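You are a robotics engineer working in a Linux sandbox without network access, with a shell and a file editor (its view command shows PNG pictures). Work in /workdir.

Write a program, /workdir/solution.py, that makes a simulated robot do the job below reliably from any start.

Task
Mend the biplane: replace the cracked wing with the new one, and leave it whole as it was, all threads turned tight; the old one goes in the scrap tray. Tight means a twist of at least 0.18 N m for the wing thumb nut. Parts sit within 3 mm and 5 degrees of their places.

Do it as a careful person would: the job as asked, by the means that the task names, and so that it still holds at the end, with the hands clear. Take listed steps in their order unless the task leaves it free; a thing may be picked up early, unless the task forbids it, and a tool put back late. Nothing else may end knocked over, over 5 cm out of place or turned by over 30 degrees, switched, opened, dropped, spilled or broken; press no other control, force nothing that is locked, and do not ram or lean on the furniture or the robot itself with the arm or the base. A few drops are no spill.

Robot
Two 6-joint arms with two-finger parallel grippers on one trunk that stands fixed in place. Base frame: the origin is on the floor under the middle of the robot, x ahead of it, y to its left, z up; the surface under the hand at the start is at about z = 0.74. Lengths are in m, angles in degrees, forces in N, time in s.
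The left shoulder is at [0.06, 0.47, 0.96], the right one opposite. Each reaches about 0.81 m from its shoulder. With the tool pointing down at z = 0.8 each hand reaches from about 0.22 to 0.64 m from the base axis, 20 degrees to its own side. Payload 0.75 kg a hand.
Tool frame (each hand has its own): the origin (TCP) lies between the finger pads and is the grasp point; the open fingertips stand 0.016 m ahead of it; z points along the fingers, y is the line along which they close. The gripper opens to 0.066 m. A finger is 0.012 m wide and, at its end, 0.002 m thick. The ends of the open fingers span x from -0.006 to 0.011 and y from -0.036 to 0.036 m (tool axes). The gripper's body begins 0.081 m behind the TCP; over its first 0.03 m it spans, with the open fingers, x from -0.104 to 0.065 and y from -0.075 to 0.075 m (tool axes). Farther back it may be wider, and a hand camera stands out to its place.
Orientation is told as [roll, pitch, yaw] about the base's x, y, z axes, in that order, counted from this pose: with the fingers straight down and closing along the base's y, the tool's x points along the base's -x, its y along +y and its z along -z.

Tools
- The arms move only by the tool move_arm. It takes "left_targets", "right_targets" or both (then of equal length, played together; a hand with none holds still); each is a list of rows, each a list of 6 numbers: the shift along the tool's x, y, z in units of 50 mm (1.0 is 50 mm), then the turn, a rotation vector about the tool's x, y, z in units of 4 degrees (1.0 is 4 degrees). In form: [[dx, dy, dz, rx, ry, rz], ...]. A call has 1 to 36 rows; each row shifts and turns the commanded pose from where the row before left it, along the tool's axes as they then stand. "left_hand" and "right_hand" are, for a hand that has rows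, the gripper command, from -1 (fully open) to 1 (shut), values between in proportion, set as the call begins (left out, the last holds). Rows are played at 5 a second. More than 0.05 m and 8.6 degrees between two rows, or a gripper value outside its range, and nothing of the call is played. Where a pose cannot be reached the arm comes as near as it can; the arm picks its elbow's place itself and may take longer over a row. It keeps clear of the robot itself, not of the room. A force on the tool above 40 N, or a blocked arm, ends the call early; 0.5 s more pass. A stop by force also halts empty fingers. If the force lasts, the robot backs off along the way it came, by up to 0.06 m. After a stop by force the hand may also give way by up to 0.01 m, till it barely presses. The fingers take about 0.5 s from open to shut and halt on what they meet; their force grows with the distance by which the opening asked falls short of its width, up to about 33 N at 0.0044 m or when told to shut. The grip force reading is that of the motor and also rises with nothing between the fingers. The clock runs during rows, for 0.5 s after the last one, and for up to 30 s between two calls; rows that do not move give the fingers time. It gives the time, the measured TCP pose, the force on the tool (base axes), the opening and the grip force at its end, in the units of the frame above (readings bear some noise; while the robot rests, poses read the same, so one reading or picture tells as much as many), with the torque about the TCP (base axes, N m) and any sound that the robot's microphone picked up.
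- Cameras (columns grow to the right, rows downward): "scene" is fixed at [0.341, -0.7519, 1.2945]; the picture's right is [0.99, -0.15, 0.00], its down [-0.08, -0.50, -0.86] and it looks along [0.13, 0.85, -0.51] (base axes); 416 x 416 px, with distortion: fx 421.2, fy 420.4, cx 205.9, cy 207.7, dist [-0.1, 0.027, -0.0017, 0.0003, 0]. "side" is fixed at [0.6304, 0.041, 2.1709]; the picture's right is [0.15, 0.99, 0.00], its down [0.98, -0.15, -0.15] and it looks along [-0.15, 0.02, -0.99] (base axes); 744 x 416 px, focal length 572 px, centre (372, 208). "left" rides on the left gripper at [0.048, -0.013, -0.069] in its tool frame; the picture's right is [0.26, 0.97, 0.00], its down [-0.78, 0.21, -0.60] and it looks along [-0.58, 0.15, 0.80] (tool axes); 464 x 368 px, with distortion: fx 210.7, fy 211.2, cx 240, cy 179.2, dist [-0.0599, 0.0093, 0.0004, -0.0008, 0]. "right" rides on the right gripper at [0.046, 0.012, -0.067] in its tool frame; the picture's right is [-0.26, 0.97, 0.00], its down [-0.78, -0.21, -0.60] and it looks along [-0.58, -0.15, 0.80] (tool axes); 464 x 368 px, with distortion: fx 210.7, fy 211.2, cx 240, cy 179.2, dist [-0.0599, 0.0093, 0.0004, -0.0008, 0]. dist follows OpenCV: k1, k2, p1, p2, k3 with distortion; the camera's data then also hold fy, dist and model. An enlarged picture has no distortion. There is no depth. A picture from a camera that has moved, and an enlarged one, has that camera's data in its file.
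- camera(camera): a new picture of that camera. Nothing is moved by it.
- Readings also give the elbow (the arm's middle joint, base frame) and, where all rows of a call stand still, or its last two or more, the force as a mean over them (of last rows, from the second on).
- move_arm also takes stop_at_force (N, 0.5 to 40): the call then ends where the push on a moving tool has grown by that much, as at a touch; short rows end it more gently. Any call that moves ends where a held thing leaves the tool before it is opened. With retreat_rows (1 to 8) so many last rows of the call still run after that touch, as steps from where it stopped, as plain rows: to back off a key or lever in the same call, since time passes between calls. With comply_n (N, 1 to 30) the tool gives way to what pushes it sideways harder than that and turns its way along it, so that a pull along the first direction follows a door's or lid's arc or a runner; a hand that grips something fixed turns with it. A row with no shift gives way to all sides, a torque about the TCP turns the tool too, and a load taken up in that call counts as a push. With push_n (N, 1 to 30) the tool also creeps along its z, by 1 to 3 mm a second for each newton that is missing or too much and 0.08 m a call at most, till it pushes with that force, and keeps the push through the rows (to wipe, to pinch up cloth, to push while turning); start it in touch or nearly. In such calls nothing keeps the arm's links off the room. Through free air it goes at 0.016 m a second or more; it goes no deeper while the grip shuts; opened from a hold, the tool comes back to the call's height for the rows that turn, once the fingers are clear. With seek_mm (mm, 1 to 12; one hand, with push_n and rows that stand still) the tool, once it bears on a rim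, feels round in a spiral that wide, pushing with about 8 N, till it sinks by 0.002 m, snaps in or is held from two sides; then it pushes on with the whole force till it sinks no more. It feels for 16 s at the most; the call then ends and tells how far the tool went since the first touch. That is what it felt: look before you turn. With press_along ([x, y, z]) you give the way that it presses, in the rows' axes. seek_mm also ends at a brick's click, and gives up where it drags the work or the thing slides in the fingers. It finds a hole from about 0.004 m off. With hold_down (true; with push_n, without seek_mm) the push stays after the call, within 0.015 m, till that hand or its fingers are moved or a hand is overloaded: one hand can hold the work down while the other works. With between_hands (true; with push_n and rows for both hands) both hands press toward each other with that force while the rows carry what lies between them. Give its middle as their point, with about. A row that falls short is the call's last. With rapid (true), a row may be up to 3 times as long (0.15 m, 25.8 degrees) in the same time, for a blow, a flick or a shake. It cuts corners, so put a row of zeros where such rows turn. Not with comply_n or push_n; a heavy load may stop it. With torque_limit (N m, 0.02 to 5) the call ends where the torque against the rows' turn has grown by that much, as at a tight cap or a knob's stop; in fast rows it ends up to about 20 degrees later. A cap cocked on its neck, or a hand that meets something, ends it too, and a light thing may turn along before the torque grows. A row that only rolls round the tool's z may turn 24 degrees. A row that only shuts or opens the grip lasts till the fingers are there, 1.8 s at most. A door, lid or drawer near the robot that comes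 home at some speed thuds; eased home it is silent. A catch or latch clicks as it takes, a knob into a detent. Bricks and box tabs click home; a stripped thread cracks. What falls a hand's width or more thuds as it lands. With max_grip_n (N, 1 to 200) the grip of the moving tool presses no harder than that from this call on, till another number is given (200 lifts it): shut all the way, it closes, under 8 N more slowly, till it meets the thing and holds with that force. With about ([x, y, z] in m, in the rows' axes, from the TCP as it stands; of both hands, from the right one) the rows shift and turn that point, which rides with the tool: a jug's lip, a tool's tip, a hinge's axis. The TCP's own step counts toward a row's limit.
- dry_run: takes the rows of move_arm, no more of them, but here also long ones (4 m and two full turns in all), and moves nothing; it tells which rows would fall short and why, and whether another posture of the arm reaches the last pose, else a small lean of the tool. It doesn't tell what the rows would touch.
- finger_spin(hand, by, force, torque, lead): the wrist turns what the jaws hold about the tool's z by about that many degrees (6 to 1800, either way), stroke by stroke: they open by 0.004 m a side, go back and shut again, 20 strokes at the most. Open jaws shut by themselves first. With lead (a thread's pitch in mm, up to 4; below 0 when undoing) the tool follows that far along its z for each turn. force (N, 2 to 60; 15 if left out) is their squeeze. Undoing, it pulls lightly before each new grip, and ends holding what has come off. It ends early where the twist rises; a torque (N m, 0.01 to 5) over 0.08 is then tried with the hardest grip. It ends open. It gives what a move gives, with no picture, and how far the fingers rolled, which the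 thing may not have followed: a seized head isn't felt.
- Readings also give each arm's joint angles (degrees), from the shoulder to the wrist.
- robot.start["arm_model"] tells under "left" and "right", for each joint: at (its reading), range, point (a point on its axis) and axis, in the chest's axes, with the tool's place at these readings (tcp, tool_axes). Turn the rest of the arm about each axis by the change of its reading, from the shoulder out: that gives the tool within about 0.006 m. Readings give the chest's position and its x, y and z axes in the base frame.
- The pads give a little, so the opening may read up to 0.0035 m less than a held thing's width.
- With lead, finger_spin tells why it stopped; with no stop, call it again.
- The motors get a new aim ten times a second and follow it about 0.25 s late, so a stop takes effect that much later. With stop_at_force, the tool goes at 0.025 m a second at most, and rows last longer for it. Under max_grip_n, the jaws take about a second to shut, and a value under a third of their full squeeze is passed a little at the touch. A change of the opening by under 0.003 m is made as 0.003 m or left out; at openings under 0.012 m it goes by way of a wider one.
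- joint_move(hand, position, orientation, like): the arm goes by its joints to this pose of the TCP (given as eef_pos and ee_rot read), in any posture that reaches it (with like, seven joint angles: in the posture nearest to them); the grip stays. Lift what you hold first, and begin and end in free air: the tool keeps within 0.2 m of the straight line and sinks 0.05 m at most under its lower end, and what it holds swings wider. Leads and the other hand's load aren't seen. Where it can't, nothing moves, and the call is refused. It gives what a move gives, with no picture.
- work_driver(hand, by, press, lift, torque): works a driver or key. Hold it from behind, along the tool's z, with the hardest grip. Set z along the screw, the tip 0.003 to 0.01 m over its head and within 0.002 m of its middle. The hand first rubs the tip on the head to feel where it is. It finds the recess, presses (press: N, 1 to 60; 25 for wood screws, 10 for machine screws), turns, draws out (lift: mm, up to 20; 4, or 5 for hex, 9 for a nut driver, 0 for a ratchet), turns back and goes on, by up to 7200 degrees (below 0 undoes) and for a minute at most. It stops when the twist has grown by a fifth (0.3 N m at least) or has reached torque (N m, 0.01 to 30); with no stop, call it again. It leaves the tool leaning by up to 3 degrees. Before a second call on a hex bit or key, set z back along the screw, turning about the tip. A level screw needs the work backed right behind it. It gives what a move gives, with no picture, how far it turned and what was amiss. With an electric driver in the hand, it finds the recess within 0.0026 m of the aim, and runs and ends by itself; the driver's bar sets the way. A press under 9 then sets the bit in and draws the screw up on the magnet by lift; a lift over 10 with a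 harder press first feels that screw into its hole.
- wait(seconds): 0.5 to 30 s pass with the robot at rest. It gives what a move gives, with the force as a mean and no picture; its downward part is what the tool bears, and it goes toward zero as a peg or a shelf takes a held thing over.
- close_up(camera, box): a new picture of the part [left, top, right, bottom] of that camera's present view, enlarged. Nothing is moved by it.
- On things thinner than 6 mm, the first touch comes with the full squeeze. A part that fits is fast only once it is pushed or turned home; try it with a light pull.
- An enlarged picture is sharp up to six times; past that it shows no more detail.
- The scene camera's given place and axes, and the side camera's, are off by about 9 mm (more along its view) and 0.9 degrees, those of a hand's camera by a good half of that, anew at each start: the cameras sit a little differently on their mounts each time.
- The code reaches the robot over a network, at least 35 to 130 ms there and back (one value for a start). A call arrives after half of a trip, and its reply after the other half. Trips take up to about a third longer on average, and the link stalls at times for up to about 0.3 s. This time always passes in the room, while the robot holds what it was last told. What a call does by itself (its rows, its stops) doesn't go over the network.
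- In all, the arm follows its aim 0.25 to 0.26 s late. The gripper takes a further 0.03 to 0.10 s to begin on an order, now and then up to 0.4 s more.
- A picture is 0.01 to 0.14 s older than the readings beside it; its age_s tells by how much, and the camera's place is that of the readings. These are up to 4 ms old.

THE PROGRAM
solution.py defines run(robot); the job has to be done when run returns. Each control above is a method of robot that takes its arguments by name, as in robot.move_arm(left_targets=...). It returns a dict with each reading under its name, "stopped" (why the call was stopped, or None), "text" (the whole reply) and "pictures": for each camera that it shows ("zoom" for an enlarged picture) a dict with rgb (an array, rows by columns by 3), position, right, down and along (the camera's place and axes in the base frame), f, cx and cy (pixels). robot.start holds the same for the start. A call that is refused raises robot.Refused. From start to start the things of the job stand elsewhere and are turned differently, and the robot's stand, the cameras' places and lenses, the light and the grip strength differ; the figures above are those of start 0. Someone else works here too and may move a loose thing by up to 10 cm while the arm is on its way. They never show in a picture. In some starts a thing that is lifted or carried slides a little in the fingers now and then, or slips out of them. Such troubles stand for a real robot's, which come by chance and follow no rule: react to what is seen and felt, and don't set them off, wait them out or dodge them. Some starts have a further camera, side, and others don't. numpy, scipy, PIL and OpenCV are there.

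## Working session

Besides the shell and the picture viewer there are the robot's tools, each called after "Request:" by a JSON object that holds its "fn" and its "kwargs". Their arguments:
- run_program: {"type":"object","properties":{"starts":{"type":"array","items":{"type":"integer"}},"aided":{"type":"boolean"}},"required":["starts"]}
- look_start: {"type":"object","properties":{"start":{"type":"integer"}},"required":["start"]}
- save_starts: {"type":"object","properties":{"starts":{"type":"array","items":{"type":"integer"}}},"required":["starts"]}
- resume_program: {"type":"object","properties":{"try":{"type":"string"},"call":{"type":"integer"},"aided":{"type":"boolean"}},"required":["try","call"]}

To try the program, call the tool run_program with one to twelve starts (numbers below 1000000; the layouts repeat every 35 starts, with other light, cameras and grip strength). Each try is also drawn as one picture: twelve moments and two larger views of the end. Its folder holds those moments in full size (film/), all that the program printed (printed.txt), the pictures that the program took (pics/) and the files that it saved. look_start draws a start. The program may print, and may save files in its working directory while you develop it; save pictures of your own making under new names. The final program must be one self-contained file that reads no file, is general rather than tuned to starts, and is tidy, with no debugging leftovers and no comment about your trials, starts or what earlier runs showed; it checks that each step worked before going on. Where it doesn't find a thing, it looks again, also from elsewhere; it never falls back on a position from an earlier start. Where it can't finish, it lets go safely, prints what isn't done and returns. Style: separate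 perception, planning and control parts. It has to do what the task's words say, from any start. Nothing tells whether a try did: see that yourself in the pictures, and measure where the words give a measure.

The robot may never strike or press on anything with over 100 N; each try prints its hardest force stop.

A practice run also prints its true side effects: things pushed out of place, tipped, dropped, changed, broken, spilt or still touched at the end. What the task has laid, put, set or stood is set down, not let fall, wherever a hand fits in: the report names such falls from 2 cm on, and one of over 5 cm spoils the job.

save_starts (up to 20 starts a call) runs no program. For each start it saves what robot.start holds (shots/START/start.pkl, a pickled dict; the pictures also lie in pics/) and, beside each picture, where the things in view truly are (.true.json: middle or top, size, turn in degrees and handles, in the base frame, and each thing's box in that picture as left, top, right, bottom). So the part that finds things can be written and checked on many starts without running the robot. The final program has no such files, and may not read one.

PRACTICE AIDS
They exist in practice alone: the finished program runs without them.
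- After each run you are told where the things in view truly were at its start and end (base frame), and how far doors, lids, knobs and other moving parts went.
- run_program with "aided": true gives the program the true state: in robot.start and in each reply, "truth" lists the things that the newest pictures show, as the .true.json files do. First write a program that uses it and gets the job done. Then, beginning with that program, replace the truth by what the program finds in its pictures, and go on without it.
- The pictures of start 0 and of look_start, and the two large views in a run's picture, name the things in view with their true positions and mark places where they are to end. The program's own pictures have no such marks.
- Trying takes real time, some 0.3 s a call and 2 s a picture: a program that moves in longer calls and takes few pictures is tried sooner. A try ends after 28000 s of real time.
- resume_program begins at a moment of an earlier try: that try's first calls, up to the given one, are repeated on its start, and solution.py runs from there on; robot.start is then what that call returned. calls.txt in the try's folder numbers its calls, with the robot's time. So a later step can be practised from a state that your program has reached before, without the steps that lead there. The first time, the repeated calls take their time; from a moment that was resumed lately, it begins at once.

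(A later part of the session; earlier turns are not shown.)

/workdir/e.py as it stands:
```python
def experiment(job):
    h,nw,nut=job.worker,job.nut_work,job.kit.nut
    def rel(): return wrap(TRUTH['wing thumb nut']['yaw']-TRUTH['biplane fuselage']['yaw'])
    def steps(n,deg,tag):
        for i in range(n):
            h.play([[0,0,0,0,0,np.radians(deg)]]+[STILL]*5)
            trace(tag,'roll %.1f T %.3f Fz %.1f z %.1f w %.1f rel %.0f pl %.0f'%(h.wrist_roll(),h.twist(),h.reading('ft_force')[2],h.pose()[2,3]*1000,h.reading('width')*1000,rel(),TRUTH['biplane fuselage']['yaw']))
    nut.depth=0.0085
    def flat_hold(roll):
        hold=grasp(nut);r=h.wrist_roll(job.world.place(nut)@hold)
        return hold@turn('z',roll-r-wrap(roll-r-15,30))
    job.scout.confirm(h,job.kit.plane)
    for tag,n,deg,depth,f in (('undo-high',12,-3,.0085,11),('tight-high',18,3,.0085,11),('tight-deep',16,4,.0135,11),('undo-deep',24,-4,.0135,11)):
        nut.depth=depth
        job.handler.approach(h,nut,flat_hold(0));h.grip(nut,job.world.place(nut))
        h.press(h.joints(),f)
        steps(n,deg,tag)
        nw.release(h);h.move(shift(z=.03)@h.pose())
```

```bash
cd /workdir; wc -l src/*.py; cat e_run.py; cat build.sh; cat src/k_work.py
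```

```text
    92 src/a_geometry.py
   253 src/b_kit.py
   154 src/c_vision.py
    91 src/d_map.py
   104 src/e_chart.py
   192 src/f_eyes.py
    67 src/g_arm.py
   285 src/h_hand.py
   119 src/i_plan.py
    86 src/j_scout.py
   194 src/k_work.py
   154 src/l_nut.py
    42 src/m_scrap.py
   180 src/n_job.py
    58 src/z_dev.py
  2071 total
def experiment(job):
    job.run()
cat src/[a-z]_*.py blob.txt e.py > solution.py
# =============================================================================
# Control: handling the parts
# =============================================================================

MOST_PIVOT = 8.0
SIDESTEPS = [turn("z", yaw) @ shift(x=size * MM) @ turn("z", -yaw)
             for size, yaws in ((0.0, (0, 0)), (0.9, (0, 180, 90, 270)), (1.7, (45, 225, 135, 315))) for yaw in yaws]
TWISTS = [turn("z", yaw) for yaw in (0.0, 0.7, -0.7, 1.5, -1.5, 2.5, -2.5)]


class Handler:
    """Picks parts up, sets them down, and threads them on the stud."""

    def __init__(self, kit, scout, room):
        self.kit, self.scout, self.room = kit, scout, room
        self.eyes, self.world = scout.eyes, scout.world
        self.taken_from, self.misses = {}, {}

    def seats(self, part):
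        """The poses that a part may have on the stud."""
        plane, wing = self.world.place(self.kit.plane), self.eyes.top_wing()
        guide = self.world.place(wing) if wing and part is self.kit.upper_wing else plane
        seat = flat(plane[0, 3], plane[1, 3], part.seat, yaw_of(guide) + 180 * (guide[:3, 0] @ plane[:3, 0] < 0))
        keeps_its_way = part in (self.kit.cabin, self.kit.upper_wing)
        return [seat] if keeps_its_way else [seat @ turn("z", yaw) for yaw in turns_of(part.shape)]

    def approach(self, hand, part, hold):
        """Bring the open hand to this pose in the part's frame, measuring on the way down."""
        self.scout.clear_for(hand)
        over = self.world.place(part) @ hold
        hand.travel(at_height(over, min(TRANSIT, over[2, 3] + 0.12)), TRANSIT)
        self.scout.check(hand, part)
        hand.travel(shift(z=0.025) @ self.world.place(part) @ hold, TRANSIT)
        self.scout.check(hand, part)
        goal = self.world.place(part) @ hold
        hand.ease(goal, step=0.01)
        hand.servo(lambda: goal, MM, twist=1.5, tries=6)

    def pick(self, hand, part, seats=()):
        self.approach(hand, part, self.room.choose_grasp(hand, part, seats))
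        place = self.world.place(part)
        hand.grip(part, place)
        hand.load_pose = shift(y=-hand.load_pose[1, 3]) @ hand.load_pose
        self.taken_from[part] = None if part.carrier or part.slant is not None else place
        carrier, part.carrier, part.slant = part.carrier, None, None
        self.world.forget(part)
        if carrier:
            self.world.loosen(carrier, 0.003, 3.0)
        self.lift(hand, TRANSIT if carrier else hand.pose()[2, 3] + 0.02)
        self.eyes.sight_load(Snapshot(hand))

    def lift(self, hand, height):
        hand.ease(hand.within_reach(at_height(hand.pose(), height)), step=0.008)

    def put(self, hand, place, floor, within=None):
        """Set the held part down with its top at this pose, on a floor of this height, maybe `within` a thing."""
        part = hand.load
        if within:
            relative = inverse(self.world.place(within)) @ place
            hand.travel(shift(z=0.06) @ place @ inverse(hand.load_pose), TRANSIT)
            self.eyes.sight(Snapshot(hand), within)
            place = self.world.place(within) @ relative
        hand.travel(shift(z=0.02) @ place @ inverse(hand.load_pose), TRANSIT)
        self.eyes.sight_load(Snapshot(hand))
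        goal = place @ inverse(hand.load_pose)
        goal = shift(z=max(floor - apply(goal, FINGERTIPS)[:, 2].min(), 0.0)) @ goal
        hand.ease(shift(z=-MM) @ goal)
        if hand.miss(goal)[2] < -6 * MM:
            raise Setback(f"something is in the way of the {part.name}")
        laid = hand.pose() @ hand.load_pose
        hand.let_go(part.width + 0.014)
        part.level = floor + part.height
        self.world.put(part, laid, 0.003, 3.0)
        hand.move(hand.within_reach(shift(z=0.04) @ hand.pose()))
        hand.set_grip(OPEN)

    def park(self, hand):
        """Set the held part down where it came from, or on a free spot."""
        part, origin = hand.load, self.taken_from.pop(hand.load, None)
        if origin is None:
            self.room.reserve(hand, part, self.world.place(self.kit.plane)[:3, 3])
        spot = self.room.spots[part] if origin is None else origin
        spots = [spot @ turn("z", yaw) for yaw in turns_of(part.shape)]
        best = self.room.best_tool(hand, [spot @ inverse(hand.load_pose) for spot in spots], but=[part])
        self.put(hand, spots[best], spot[2, 3] - part.height)
        self.room.spots.pop(part, None)
        self.scout.check(hand, part)

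    def unload(self, hand):
        """Empty the hand, and take it up clear of the work."""
        if hand.load and not hand.load.carrier:
            if hand.pose()[2, 3] < TRANSIT - 0.01:
                self.lift(hand, TRANSIT)
            self.park(hand)
        elif hand.load or hand.reading("width") < OPEN - 3 * MM:
            hand.press(hand.joints(), 0.0)
            hand.let_go()
        hand.rise(TRANSIT)

    def height_of_load(self, hand):
        return (hand.pose() @ hand.load_pose)[2, 3]

    def line_up(self, hand, which, level, offset):
        """Bring the held part to where a dip takes its top to this level over the stud; tells whether it got there."""
        part = hand.load
        for count in range(5):
            self.scout.check(hand, self.kit.plane)
            contact = at_height(self.seats(part)[which], level) @ offset @ inverse(hand.load_pose)
            mouth = apply(hand.load_pose, (0, 0, -part.bore))
            miss = apply(hand.before_dip(contact), mouth) - apply(hand.pose(), mouth)
            if count == 4 or count and norm(miss[:2]) < 0.65 * MM:
                trace("lined up", count, miss * 1000, np.degrees(hand.miss(contact)[3:]))  #DEV
                return norm(miss[:2]) < 1.5 * MM
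            hand.servo(lambda: hand.before_dip(contact), 0.4 * MM, rise=1.5 * MM, twist=0.7, point=mouth)

    def dip_past(self, hand, level):
        """Dip till the top of the held part is well under this level; tells whether it got there."""
        part, before = hand.load, hand.load_pose
        depth = level - self.height_of_load(hand)
        for _ in range(3):
            hand.dip(5 * MM - depth)
            self.eyes.sight_load(Snapshot(hand))
            last, depth = depth, level - self.height_of_load(hand)
            trace("dip", part.name, round(depth * 1000, 1), "off", apply(inverse(self.seats(part)[0]) @ hand.pose() @ hand.load_pose, (0, 0, -part.bore))[:2] * 1000, "pivot", round(tilt_of(hand.load_pose), 1), hand.reading("ft_force"))  #DEV
            if depth > 3 * MM or depth < last + 0.7 * MM or tilt_of(inverse(before) @ hand.load_pose) > 3.0:
                break
        return depth > 3 * MM

    def sink_past(self, hand, which, level, offsets):
        """Lower the held part past a level at which it may catch, trying these offsets in turn."""
        part, catch = hand.load, (hand.load, level)
        for _ in range(5):
            if tilt_of(hand.load_pose) > MOST_PIVOT and self.taken_from.get(part) is not None and self.misses.get(catch):
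                raise Setback(f"the {part.name} has turned in the fingers")
            hand.ease(at_height(self.seats(part)[which], level + HOVER) @ inverse(hand.load_pose))
            if self.line_up(hand, which, level, offsets[self.misses.get(catch, 0) % len(offsets)]):
                probe(hand, part, "hover")  #DEV
                if self.dip_past(hand, level):
                    return
                probe(hand, part, "blocked")  #DEV
                self.misses[catch] = self.misses.get(catch, 0) + 1
                self.world.loosen(self.kit.plane, 0.001, 1.0)
        raise Setback(f"the {part.name} does not go on")

    def thread_on(self, hand):
        """Get the hole of the held part over the stud's tip; tells which of its seats it is to take."""
        part, plane = hand.load, self.kit.plane
        self.scout.clear_for(hand)
        clear = STUD_TIP + part.height + 0.012
        tools = [at_height(seat, clear) @ inverse(hand.load_pose) for seat in self.seats(part)]
        which = self.room.best_tool(hand, tools, but=self.world.known)
        hand.travel(tools[which] @ hand.aside(0.06), TRANSIT)
        self.scout.check(hand, plane)
        hand.move(at_height(self.seats(part)[which], clear) @ inverse(hand.load_pose))
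        self.scout.check(hand, plane)
        self.sink_past(hand, which, STUD_TIP + part.bore, SIDESTEPS)
        return which

    def settle(self, hand, which):
        """Slide the held part down the stud; tells whether it got to its seat."""
        part = hand.load
        for depth in (2 * MM, 4.5 * MM):
            hand.ease(shift(z=-depth) @ self.seats(part)[which] @ inverse(hand.load_pose), step=0.004)
            self.eyes.sight_load(Snapshot(hand))
            trace("seat", part.name, round((self.height_of_load(hand) - part.seat) * 1000, 1), hand.reading("ft_force"))  #DEV
            if self.height_of_load(hand) < part.seat + 1.5 * MM:
                return True
        return False

    def mount(self, hand):
        part, plane = hand.load, self.kit.plane
        which = self.thread_on(hand)
        if not self.settle(hand, which):
            probe(hand, part, "caught")  #DEV
            self.world.loosen(plane, 0.002, 2.0)
            self.sink_past(hand, which, part.gate, TWISTS)
            if not self.settle(hand, which):
                raise Setback(f"the {part.name} does not go down to its seat")
        hand.let_go()
        self.enter_mounted(part, self.seats(part)[which])
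        hand.move(hand.within_reach(shift(z=0.04) @ hand.pose()))
        rise = self.eyes.rise_of(self.scout.check(hand, part), part)
        probe(hand, part, "released")  #DEV
        if rise is not None and rise > 4 * MM:
            raise Setback(f"the {part.name} does not sit on its seat")

    def enter_mounted(self, part, seat):
        relative = inverse(self.world.place(self.kit.plane)) @ seat
        part.carrier, part.level = self.kit.plane, part.seat
        self.taken_from.pop(part, None)
        self.world.put(part, turn("z", yaw_of(relative)), 0.3 * MM, 2.0)
        self.world.loosen(self.kit.plane, 0.003, 3.0)
```

```bash
cd /workdir; cat src/l_nut.py src/m_scrap.py src/n_job.py
```

```text
# =============================================================================
# Control: the thumb nut
# =============================================================================

PITCH = MM
ROLL_END = 162.0
LIGHT_PRESS, FIRM_PRESS = 6.0, 10.5
BINDING, TIGHT, JUST_TIGHT = 0.14, 0.28, 0.23  # N m as read, which takes in some friction of the wrist


class NutWork:
    """Turns the thumb nut stroke by stroke, leaning on it so that the light plane does not turn along."""

    def __init__(self, handler):
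        self.handler, self.scout, self.room = handler, handler.scout, handler.room
        self.kit, self.eyes, self.world, self.nut = handler.kit, handler.eyes, handler.world, handler.kit.nut
        self.on_thread = True

    def hold(self, hand, roll):
        """The grasp on the nut that has the wrist at this roll."""
        hold = grasp(self.nut)
        return hold @ turn("z", roll - hand.wrist_roll(self.world.place(self.nut) @ hold))

    def stroke(self, hand, degrees, rate=23.5, **options):
        """Turn the held nut; tells whether it turned all the way."""
        start = hand.wrist_roll()
        complete = hand.roll(degrees, rate, **options)
        self.nut.level = np.clip(self.nut.level - PITCH * (hand.wrist_roll() - start) / 360, self.nut.seat, self.nut.gate)
        trace("stroke", round(hand.wrist_roll() - start), round(self.nut.level, 4), round(hand.twist(), 3), hand.reading("ft_force"), round(hand.pose()[2, 3], 4))  #DEV
        return complete

    def release(self, hand, width=OPEN):
        hand.press(hand.joints(), 0.0)
        hand.let_go(width)

    def grip(self, hand, roll):
        """Take a new grip on the mounted nut, with the wrist at this roll."""
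        if hand.load:
            self.release(hand, 0.045)
            hand.roll(roll - hand.wrist_roll())
            self.world.loosen(self.kit.plane, 0.001, 2.0)
            self.scout.check(hand, self.kit.plane)
            goal = self.world.place(self.nut) @ self.hold(hand, roll)
            hand.servo(lambda: goal, MM, twist=1.2, tries=8)
        else:
            self.handler.approach(hand, self.nut, self.hold(hand, roll))
        hand.grip(self.nut, self.world.place(self.nut))

    def undo(self, hand):
        """Unscrew the nut; ends with it in the hand, clear of the stud."""
        nut = self.nut
        for _ in range(16):
            self.grip(hand, ROLL_END)
            posture, last_stroke = hand.joints(), nut.level > nut.gate - 0.5 * PITCH
            if nut.level < nut.seat + 0.1 * PITCH:
                hand.press(posture, FIRM_PRESS)
                self.stroke(hand, -20.0, rate=3.0)
                if hand.twist() < -BINDING:
                    nut.level = nut.seat
                    continue
            if nut.level < nut.gate or self.on_thread:
                hand.press(posture, LIGHT_PRESS)
                self.stroke(hand, -ROLL_END - hand.wrist_roll(), torque_limit=0.15)
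            if last_stroke and self.comes_off(hand):
                return
        raise Setback("the thumb nut does not come off")

    def comes_off(self, hand):
        """Lift the nut; if the plane comes along, set it down again."""
        nut = self.nut
        hand.press(hand.joints(), 0.0)
        start = hand.pose()
        hand.load_pose = inverse(start) @ self.world.place(nut)
        nut.carrier, self.on_thread = None, False
        self.world.forget(nut)
        hand.ease(shift(z=0.016) @ start, step=0.004)
        self.world.loosen(self.kit.plane, 0.002, 3.0)
        rise = self.eyes.rise_of(Snapshot(hand), self.kit.upper_wing)
        if rise is not None and abs(rise) < 5 * MM:
            return True
        nut.carrier, self.on_thread = self.kit.plane, True
        self.world.known.append(nut)
        hand.ease(start, step=0.004)
        return False

    def carry_plane(self, hand, target):
        """Lift the plane a little by its tight nut, and set it down at this pose."""
        plane, start = self.kit.plane, self.world.place(self.nut)
        ends = start, target @ inverse(self.world.place(plane)) @ start
        outward = bearing(hand.outward(start[:3, 3])) - yaw_of(start)
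        holds = [grasp(self.nut, outward, lean) for lean in range(0, -36, -5)]
        holds = [hold for hold in holds if all(hand.reaches(shift(z=0.03) @ end @ hold, margin=2.0) for end in ends)]
        if not holds:
            raise Setback("the plane is out of reach")
        self.handler.approach(hand, self.nut, holds[0])
        hand.grip(self.nut, self.world.place(self.nut))
        goal = target @ inverse(self.world.place(plane)) @ hand.pose()
        hand.move(shift(z=0.01) @ hand.pose(), step=0.004)
        hand.move(shift(z=0.01) @ goal, step=0.005)
        hand.ease(goal, step=0.003)
        hand.let_go()
        self.world.put(plane, target, 0.005, 5.0)
        hand.move(hand.within_reach(shift(z=0.03) @ hand.pose()))
        if not self.eyes.sight_plane(Snapshot(hand)):
            self.scout.find(plane, target, hand)

    def start_thread(self, hand):
        which = self.handler.thread_on(hand)
        self.handler.enter_mounted(self.nut, self.handler.seats(self.nut)[which])
        self.nut.level = self.nut.gate

    def run_down(self, hand):
        """Turn the held nut as far as the wrist rolls; tells whether it met its seat."""
        near_seat = self.nut.level < self.nut.seat + 1.3 * PITCH
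        hand.press(hand.joints(), FIRM_PRESS)
        return not self.stroke(hand, ROLL_END - hand.wrist_roll(), 5.0 if near_seat else 23.5, torque_limit=0.12)

    def draw_up(self, hand, force):
        """Turn on by small steps; gives the most twist that the nut took over three steps in a row."""
        hand.press(hand.joints(), force)
        twists, most = [], 0.0
        while most < TIGHT and len(twists) < 16 and sum(twist > BINDING for twist in twists) < 7:
            hand.roll(2.5)
            twists.append(hand.twist())
            most = max(most, sum(twists[-3:]) / 3)
        trace("draw up", force, np.array(twists), hand.reading("ft_force"), hand.reading("finger_force"), round(hand.pose()[2, 3], 4))  #DEV
        return most

    def tighten(self, hand):
        force, tries = FIRM_PRESS, []
        for stroke in range(16):
            if stroke or not hand.load:
                self.grip(hand, -ROLL_END)
            if not tries and not self.run_down(hand):
                continue
            if hand.wrist_roll() > ROLL_END - 30:
                self.grip(hand, 0.0)
            before = yaw_of(self.world.place(self.kit.plane))
            most = self.draw_up(hand, force)
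            if most > BINDING:
                tries.append(most)
            if most >= TIGHT or (len(tries) > 1 and most >= JUST_TIGHT):
                self.release(hand)
                self.nut.level = self.nut.seat
                hand.move(hand.within_reach(shift(z=0.04) @ hand.pose()))
                return
            self.world.loosen(self.kit.plane, 0.001, 8.0)
            self.scout.check(hand, self.kit.plane)
            force += 3.0 if abs(wrap(yaw_of(self.world.place(self.kit.plane)) - before)) > 4.0 else -1.5
            if len(tries) == 4:
                break
        raise Setback("the thumb nut does not come tight")


# =============================================================================
# Control: passing the cracked wing to the other hand
# =============================================================================

MEETING_POINT = (0.36, 0.0, TABLE + 0.29)


def hand_over(giver, taker, eyes):
    """The giver holds the wing upright between the arms, and the taker grips it from its other face."""
    wing = giver.load
    hold = grasp(wing, 0.0 if giver.load_pose[0, 0] < 0 else 180.0, depth=2 * wing.height)
    giver.travel(down(*MEETING_POINT, 90 * giver.sign, 90) @ inverse(hold) @ inverse(giver.load_pose), LOOKOUT - 0.05)
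    eyes.sight_load(Snapshot(giver))
    face = giver.pose() @ giver.load_pose @ shift(z=-wing.height) @ turn("x", 180)
    hold = hold @ shift(x=2 * wing.aside)
    taker.move(face @ hold @ shift(z=-0.11))
    try:
        face = sight_face(taker, eyes, wing, face, grid(0.04, 0.04, (-0.02, 0.02)))
        taker.move(face @ hold @ shift(z=-0.04))
        face = sight_face(taker, eyes, wing, face, np.zeros((1, 3)))
        taker.ease(face @ hold, step=0.01)
        giver.play([STILL])
        taker.grip(wing, face)
    except Setback:
        taker.move(taker.pose() @ shift(z=-0.07))
        raise
    giver.let_go()
    giver.move(giver.pose() @ shift(z=-0.07))


def sight_face(hand, eyes, wing, face, shifts):
    """The pose of the wing in the other hand, searched for round these shifts of a guess."""
    shot = Snapshot(hand)
    shot.view.screen_off(shot.own_solids())
    for offset in sorted(shifts, key=norm):
        fit = eyes.fit_near(shot, wing.shape, inverse(shot.camera()) @ face @ shift(*offset), 0.024)
        if fit.good:
            trace("handover", fit.matched, round(fit.share, 2), to_vector(inverse(face) @ shot.camera() @ fit.placed) * S6)  #DEV
            return shot.camera() @ fit.placed
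    raise Setback(f"the {hand.side} hand does not see the {wing.name}")


# =============================================================================
# The job
# =============================================================================

ATTEMPTS = 6


class Job:
    def __init__(self, robot):
        self.link, self.kit = Link(robot), Kit()
        self.world = Map(self.kit.things)
        self.hands = [Hand(self.link, self.world, side) for side in SIDES]
        self.eyes = Eyes(self.kit, self.world)
        self.scout = Scout(self.hands, self.eyes)
        self.room = Room(self.world)
        self.handler = Handler(self.kit, self.scout, self.room)
        self.nut_work = NutWork(self.handler)
        self.worker = self.helper = self.plane_home = None
        self.missing = {}

    def steps(self):
        kit = self.kit
        return [("find the things", self.survey),
                ("bring the plane within reach", self.draw_plane_near),
                ("take off the thumb nut", self.take_off_nut),
                ("take off the upper wing", lambda: self.take_off(kit.upper_wing)),
                ("take off the cabin", lambda: self.take_off(kit.cabin)),
                ("put the cracked wing in the scrap tray", self.scrap_old_wing),
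                ("put on the new wing", lambda: self.put_on(kit.new_wing)),
                ("put on the cabin", lambda: self.put_on(kit.cabin)),
                ("put on the upper wing", lambda: self.put_on(kit.upper_wing)),
                ("put on and tighten the thumb nut", self.put_on_nut),
                ("put the plane back in its place", self.return_plane)]

    def survey(self):
        kit, world = self.kit, self.world
        shots = [shot for hand in self.hands[::-1] for shot in self.scout.tour(hand)]
        for part in kit.mounted():
            world.put(part, np.eye(4), 0.3 * MM, 2.0)
            world.forget(part)
        for thing in (kit.new_wing, kit.plane):
            if not self.scout.search(thing, shots):
                raise Setback(f"the {thing.name} is nowhere to be seen")
        world.known += kit.mounted()
        if not any(self.eyes.locate(shot, kit.tray) for shot in shots) and not self.scout.search(kit.tray, shots):
            raise Setback("the scrap tray is nowhere to be seen")
        self.helper = self.scout.nearer_hand(world.place(kit.tray))
        self.worker, = (hand for hand in self.hands if hand is not self.helper)
        for shot in shots:
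            for thing in (kit.new_wing, kit.plane, kit.tray):
                self.eyes.sight_any(shot, thing)
        self.scout.confirm(self.helper, kit.tray)
        for hand in self.hands:
            self.room.heights[hand] = self.eyes.table_heights([shot for shot in shots if shot.hand is hand])

    def draw_plane_near(self):
        self.scout.confirm(self.worker, self.kit.plane)
        place = self.world.place(self.kit.plane)
        if self.plane_home is None:
            self.plane_home = place
        excess = self.worker.radius(place[:3, 3]) - EASY_REACH
        if excess > 0.008:
            self.nut_work.carry_plane(self.worker, shift(*-excess * self.worker.outward(place[:3, 3])) @ place)
            if self.worker.radius(self.world.place(self.kit.plane)[:3, 3]) > EASY_REACH + 0.012:
                raise Setback("the plane did not come along")

    def plane_is_home(self):
        way = inverse(self.plane_home) @ self.world.place(self.kit.plane)
        return norm(apply(way, PLANE_MIDDLE) - PLANE_MIDDLE) < 0.035 and abs(yaw_of(way)) < 20

    def return_plane(self):
        self.scout.confirm(self.worker, self.kit.plane)
        if not self.plane_is_home():
            self.nut_work.carry_plane(self.worker, self.plane_home)
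            if not self.plane_is_home():
                raise Setback("the plane did not come along")

    def take_off_nut(self):
        kit = self.kit
        for part in (kit.upper_wing, kit.cabin):
            self.room.reserve(self.worker, part, self.world.place(kit.plane)[:3, 3])
        if kit.nut.carrier:
            self.nut_work.undo(self.worker)
        self.take_off(kit.nut)

    def take_off(self, part):
        if self.worker.load is not part and not self.is_clear_of_plane(part):
            self.handler.pick(self.worker, part)
            self.handler.taken_from[part] = None
        if self.worker.load is part:
            self.handler.park(self.worker)

    def is_clear_of_plane(self, part):
        places = [self.world.place(thing)[:2, 3] for thing in (part, self.kit.plane)]
        return part.slant is None and norm(places[0] - places[1]) > 0.17

    def scrap_old_wing(self):
        wing, tray, hand = self.kit.old_wing, self.kit.tray, self.helper
        if not hand.load and not self.worker.load:
            at_hand = not wing.carrier and self.scout.nearer_hand(self.world.place(wing)) is hand
            self.handler.pick(hand if at_hand else self.worker, wing)
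        if self.worker.load:
            hand_over(self.worker, hand, self.eyes)
        self.handler.taken_from[wing] = None
        self.scout.confirm(hand, tray)
        places = [at_height(self.world.place(tray), TRAY_FLOOR + wing.height) @ turn("z", yaw) for yaw in (0, 180)]
        best = self.room.best_tool(hand, [place @ inverse(hand.load_pose) for place in places], but=[tray])
        self.handler.put(hand, places[best], TRAY_FLOOR, within=tray)
        for thing in (tray, wing):
            self.scout.confirm(hand, thing)
        corners = apply(inverse(self.world.place(tray)) @ self.world.place(wing), np.vstack(wing.shape.solids))
        trace("in tray", abs(corners[:, :2]).max(0) * 1000, wing.slant is None)  #DEV
        if wing.slant is not None or (abs(corners[:, :2]) > tray.shape.patch.max(0)).any():
            raise Setback("the cracked wing does not lie in the scrap tray")

    def put_on(self, part):
        if self.worker.load is not part:
            self.handler.pick(self.worker, part, self.handler.seats(part))
        self.handler.mount(self.worker)

    def put_on_nut(self):
        nut = self.kit.nut
        if not nut.carrier:
            if self.worker.load is not nut:
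                self.handler.pick(self.worker, nut)
            self.nut_work.start_thread(self.worker)
        self.nut_work.tighten(self.worker)

    def recover(self, setback):
        """Get ready to try a step again: empty the hands if need be, and find what is missing."""
        if isinstance(setback, Lost) and not (isinstance(setback, Dropped) and setback.thing.carrier):
            self.missing[setback.thing] = setback.last_place
        if type(setback) is not Lost:
            for hand in self.hands:
                self.handler.unload(hand)
        for thing, last_place in list(self.missing.items()):
            plane_was = self.world.place(self.kit.plane)
            either_hand = thing is self.kit.old_wing and not thing.carrier
            self.scout.find(thing, last_place, self.scout.nearer_hand(last_place) if either_hand else self.worker)
            if self.plane_home is not None:
                self.plane_home = self.world.place(self.kit.plane) @ inverse(plane_was) @ self.plane_home
            report_found(self, thing)  #DEV
            del self.missing[thing]

    def attempt(self, step):
        setback = None
        for _ in range(ATTEMPTS):
            try:
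                if setback:
                    self.recover(setback)
                return step()
            except Setback as trouble:
                print(f"Setback: {trouble}.")
                trace("SETBACK", trouble, getattr(trouble, "last_place", np.eye(4))[:3, 3] * 1000)  #DEV
                setback = trouble
        raise setback

    def withdraw(self):
        """Set down what the hands hold, and take them clear of the work."""
        for hand in self.hands:
            for _ in range(ATTEMPTS):
                try:
                    self.handler.unload(hand)
                    self.scout.rest(hand)
                    break
                except Setback as trouble:
                    print(f"Setback: {trouble}.")

    def run(self):
        steps = self.steps()
        for number, (name, step) in enumerate(steps):
            if skip(self, number, name): continue  #DEV
            try:
                self.attempt(step)
            except Setback:
                print("Not done: " + "; ".join(name for name, _ in steps[number:]) + ".")
                break
        self.withdraw()
```

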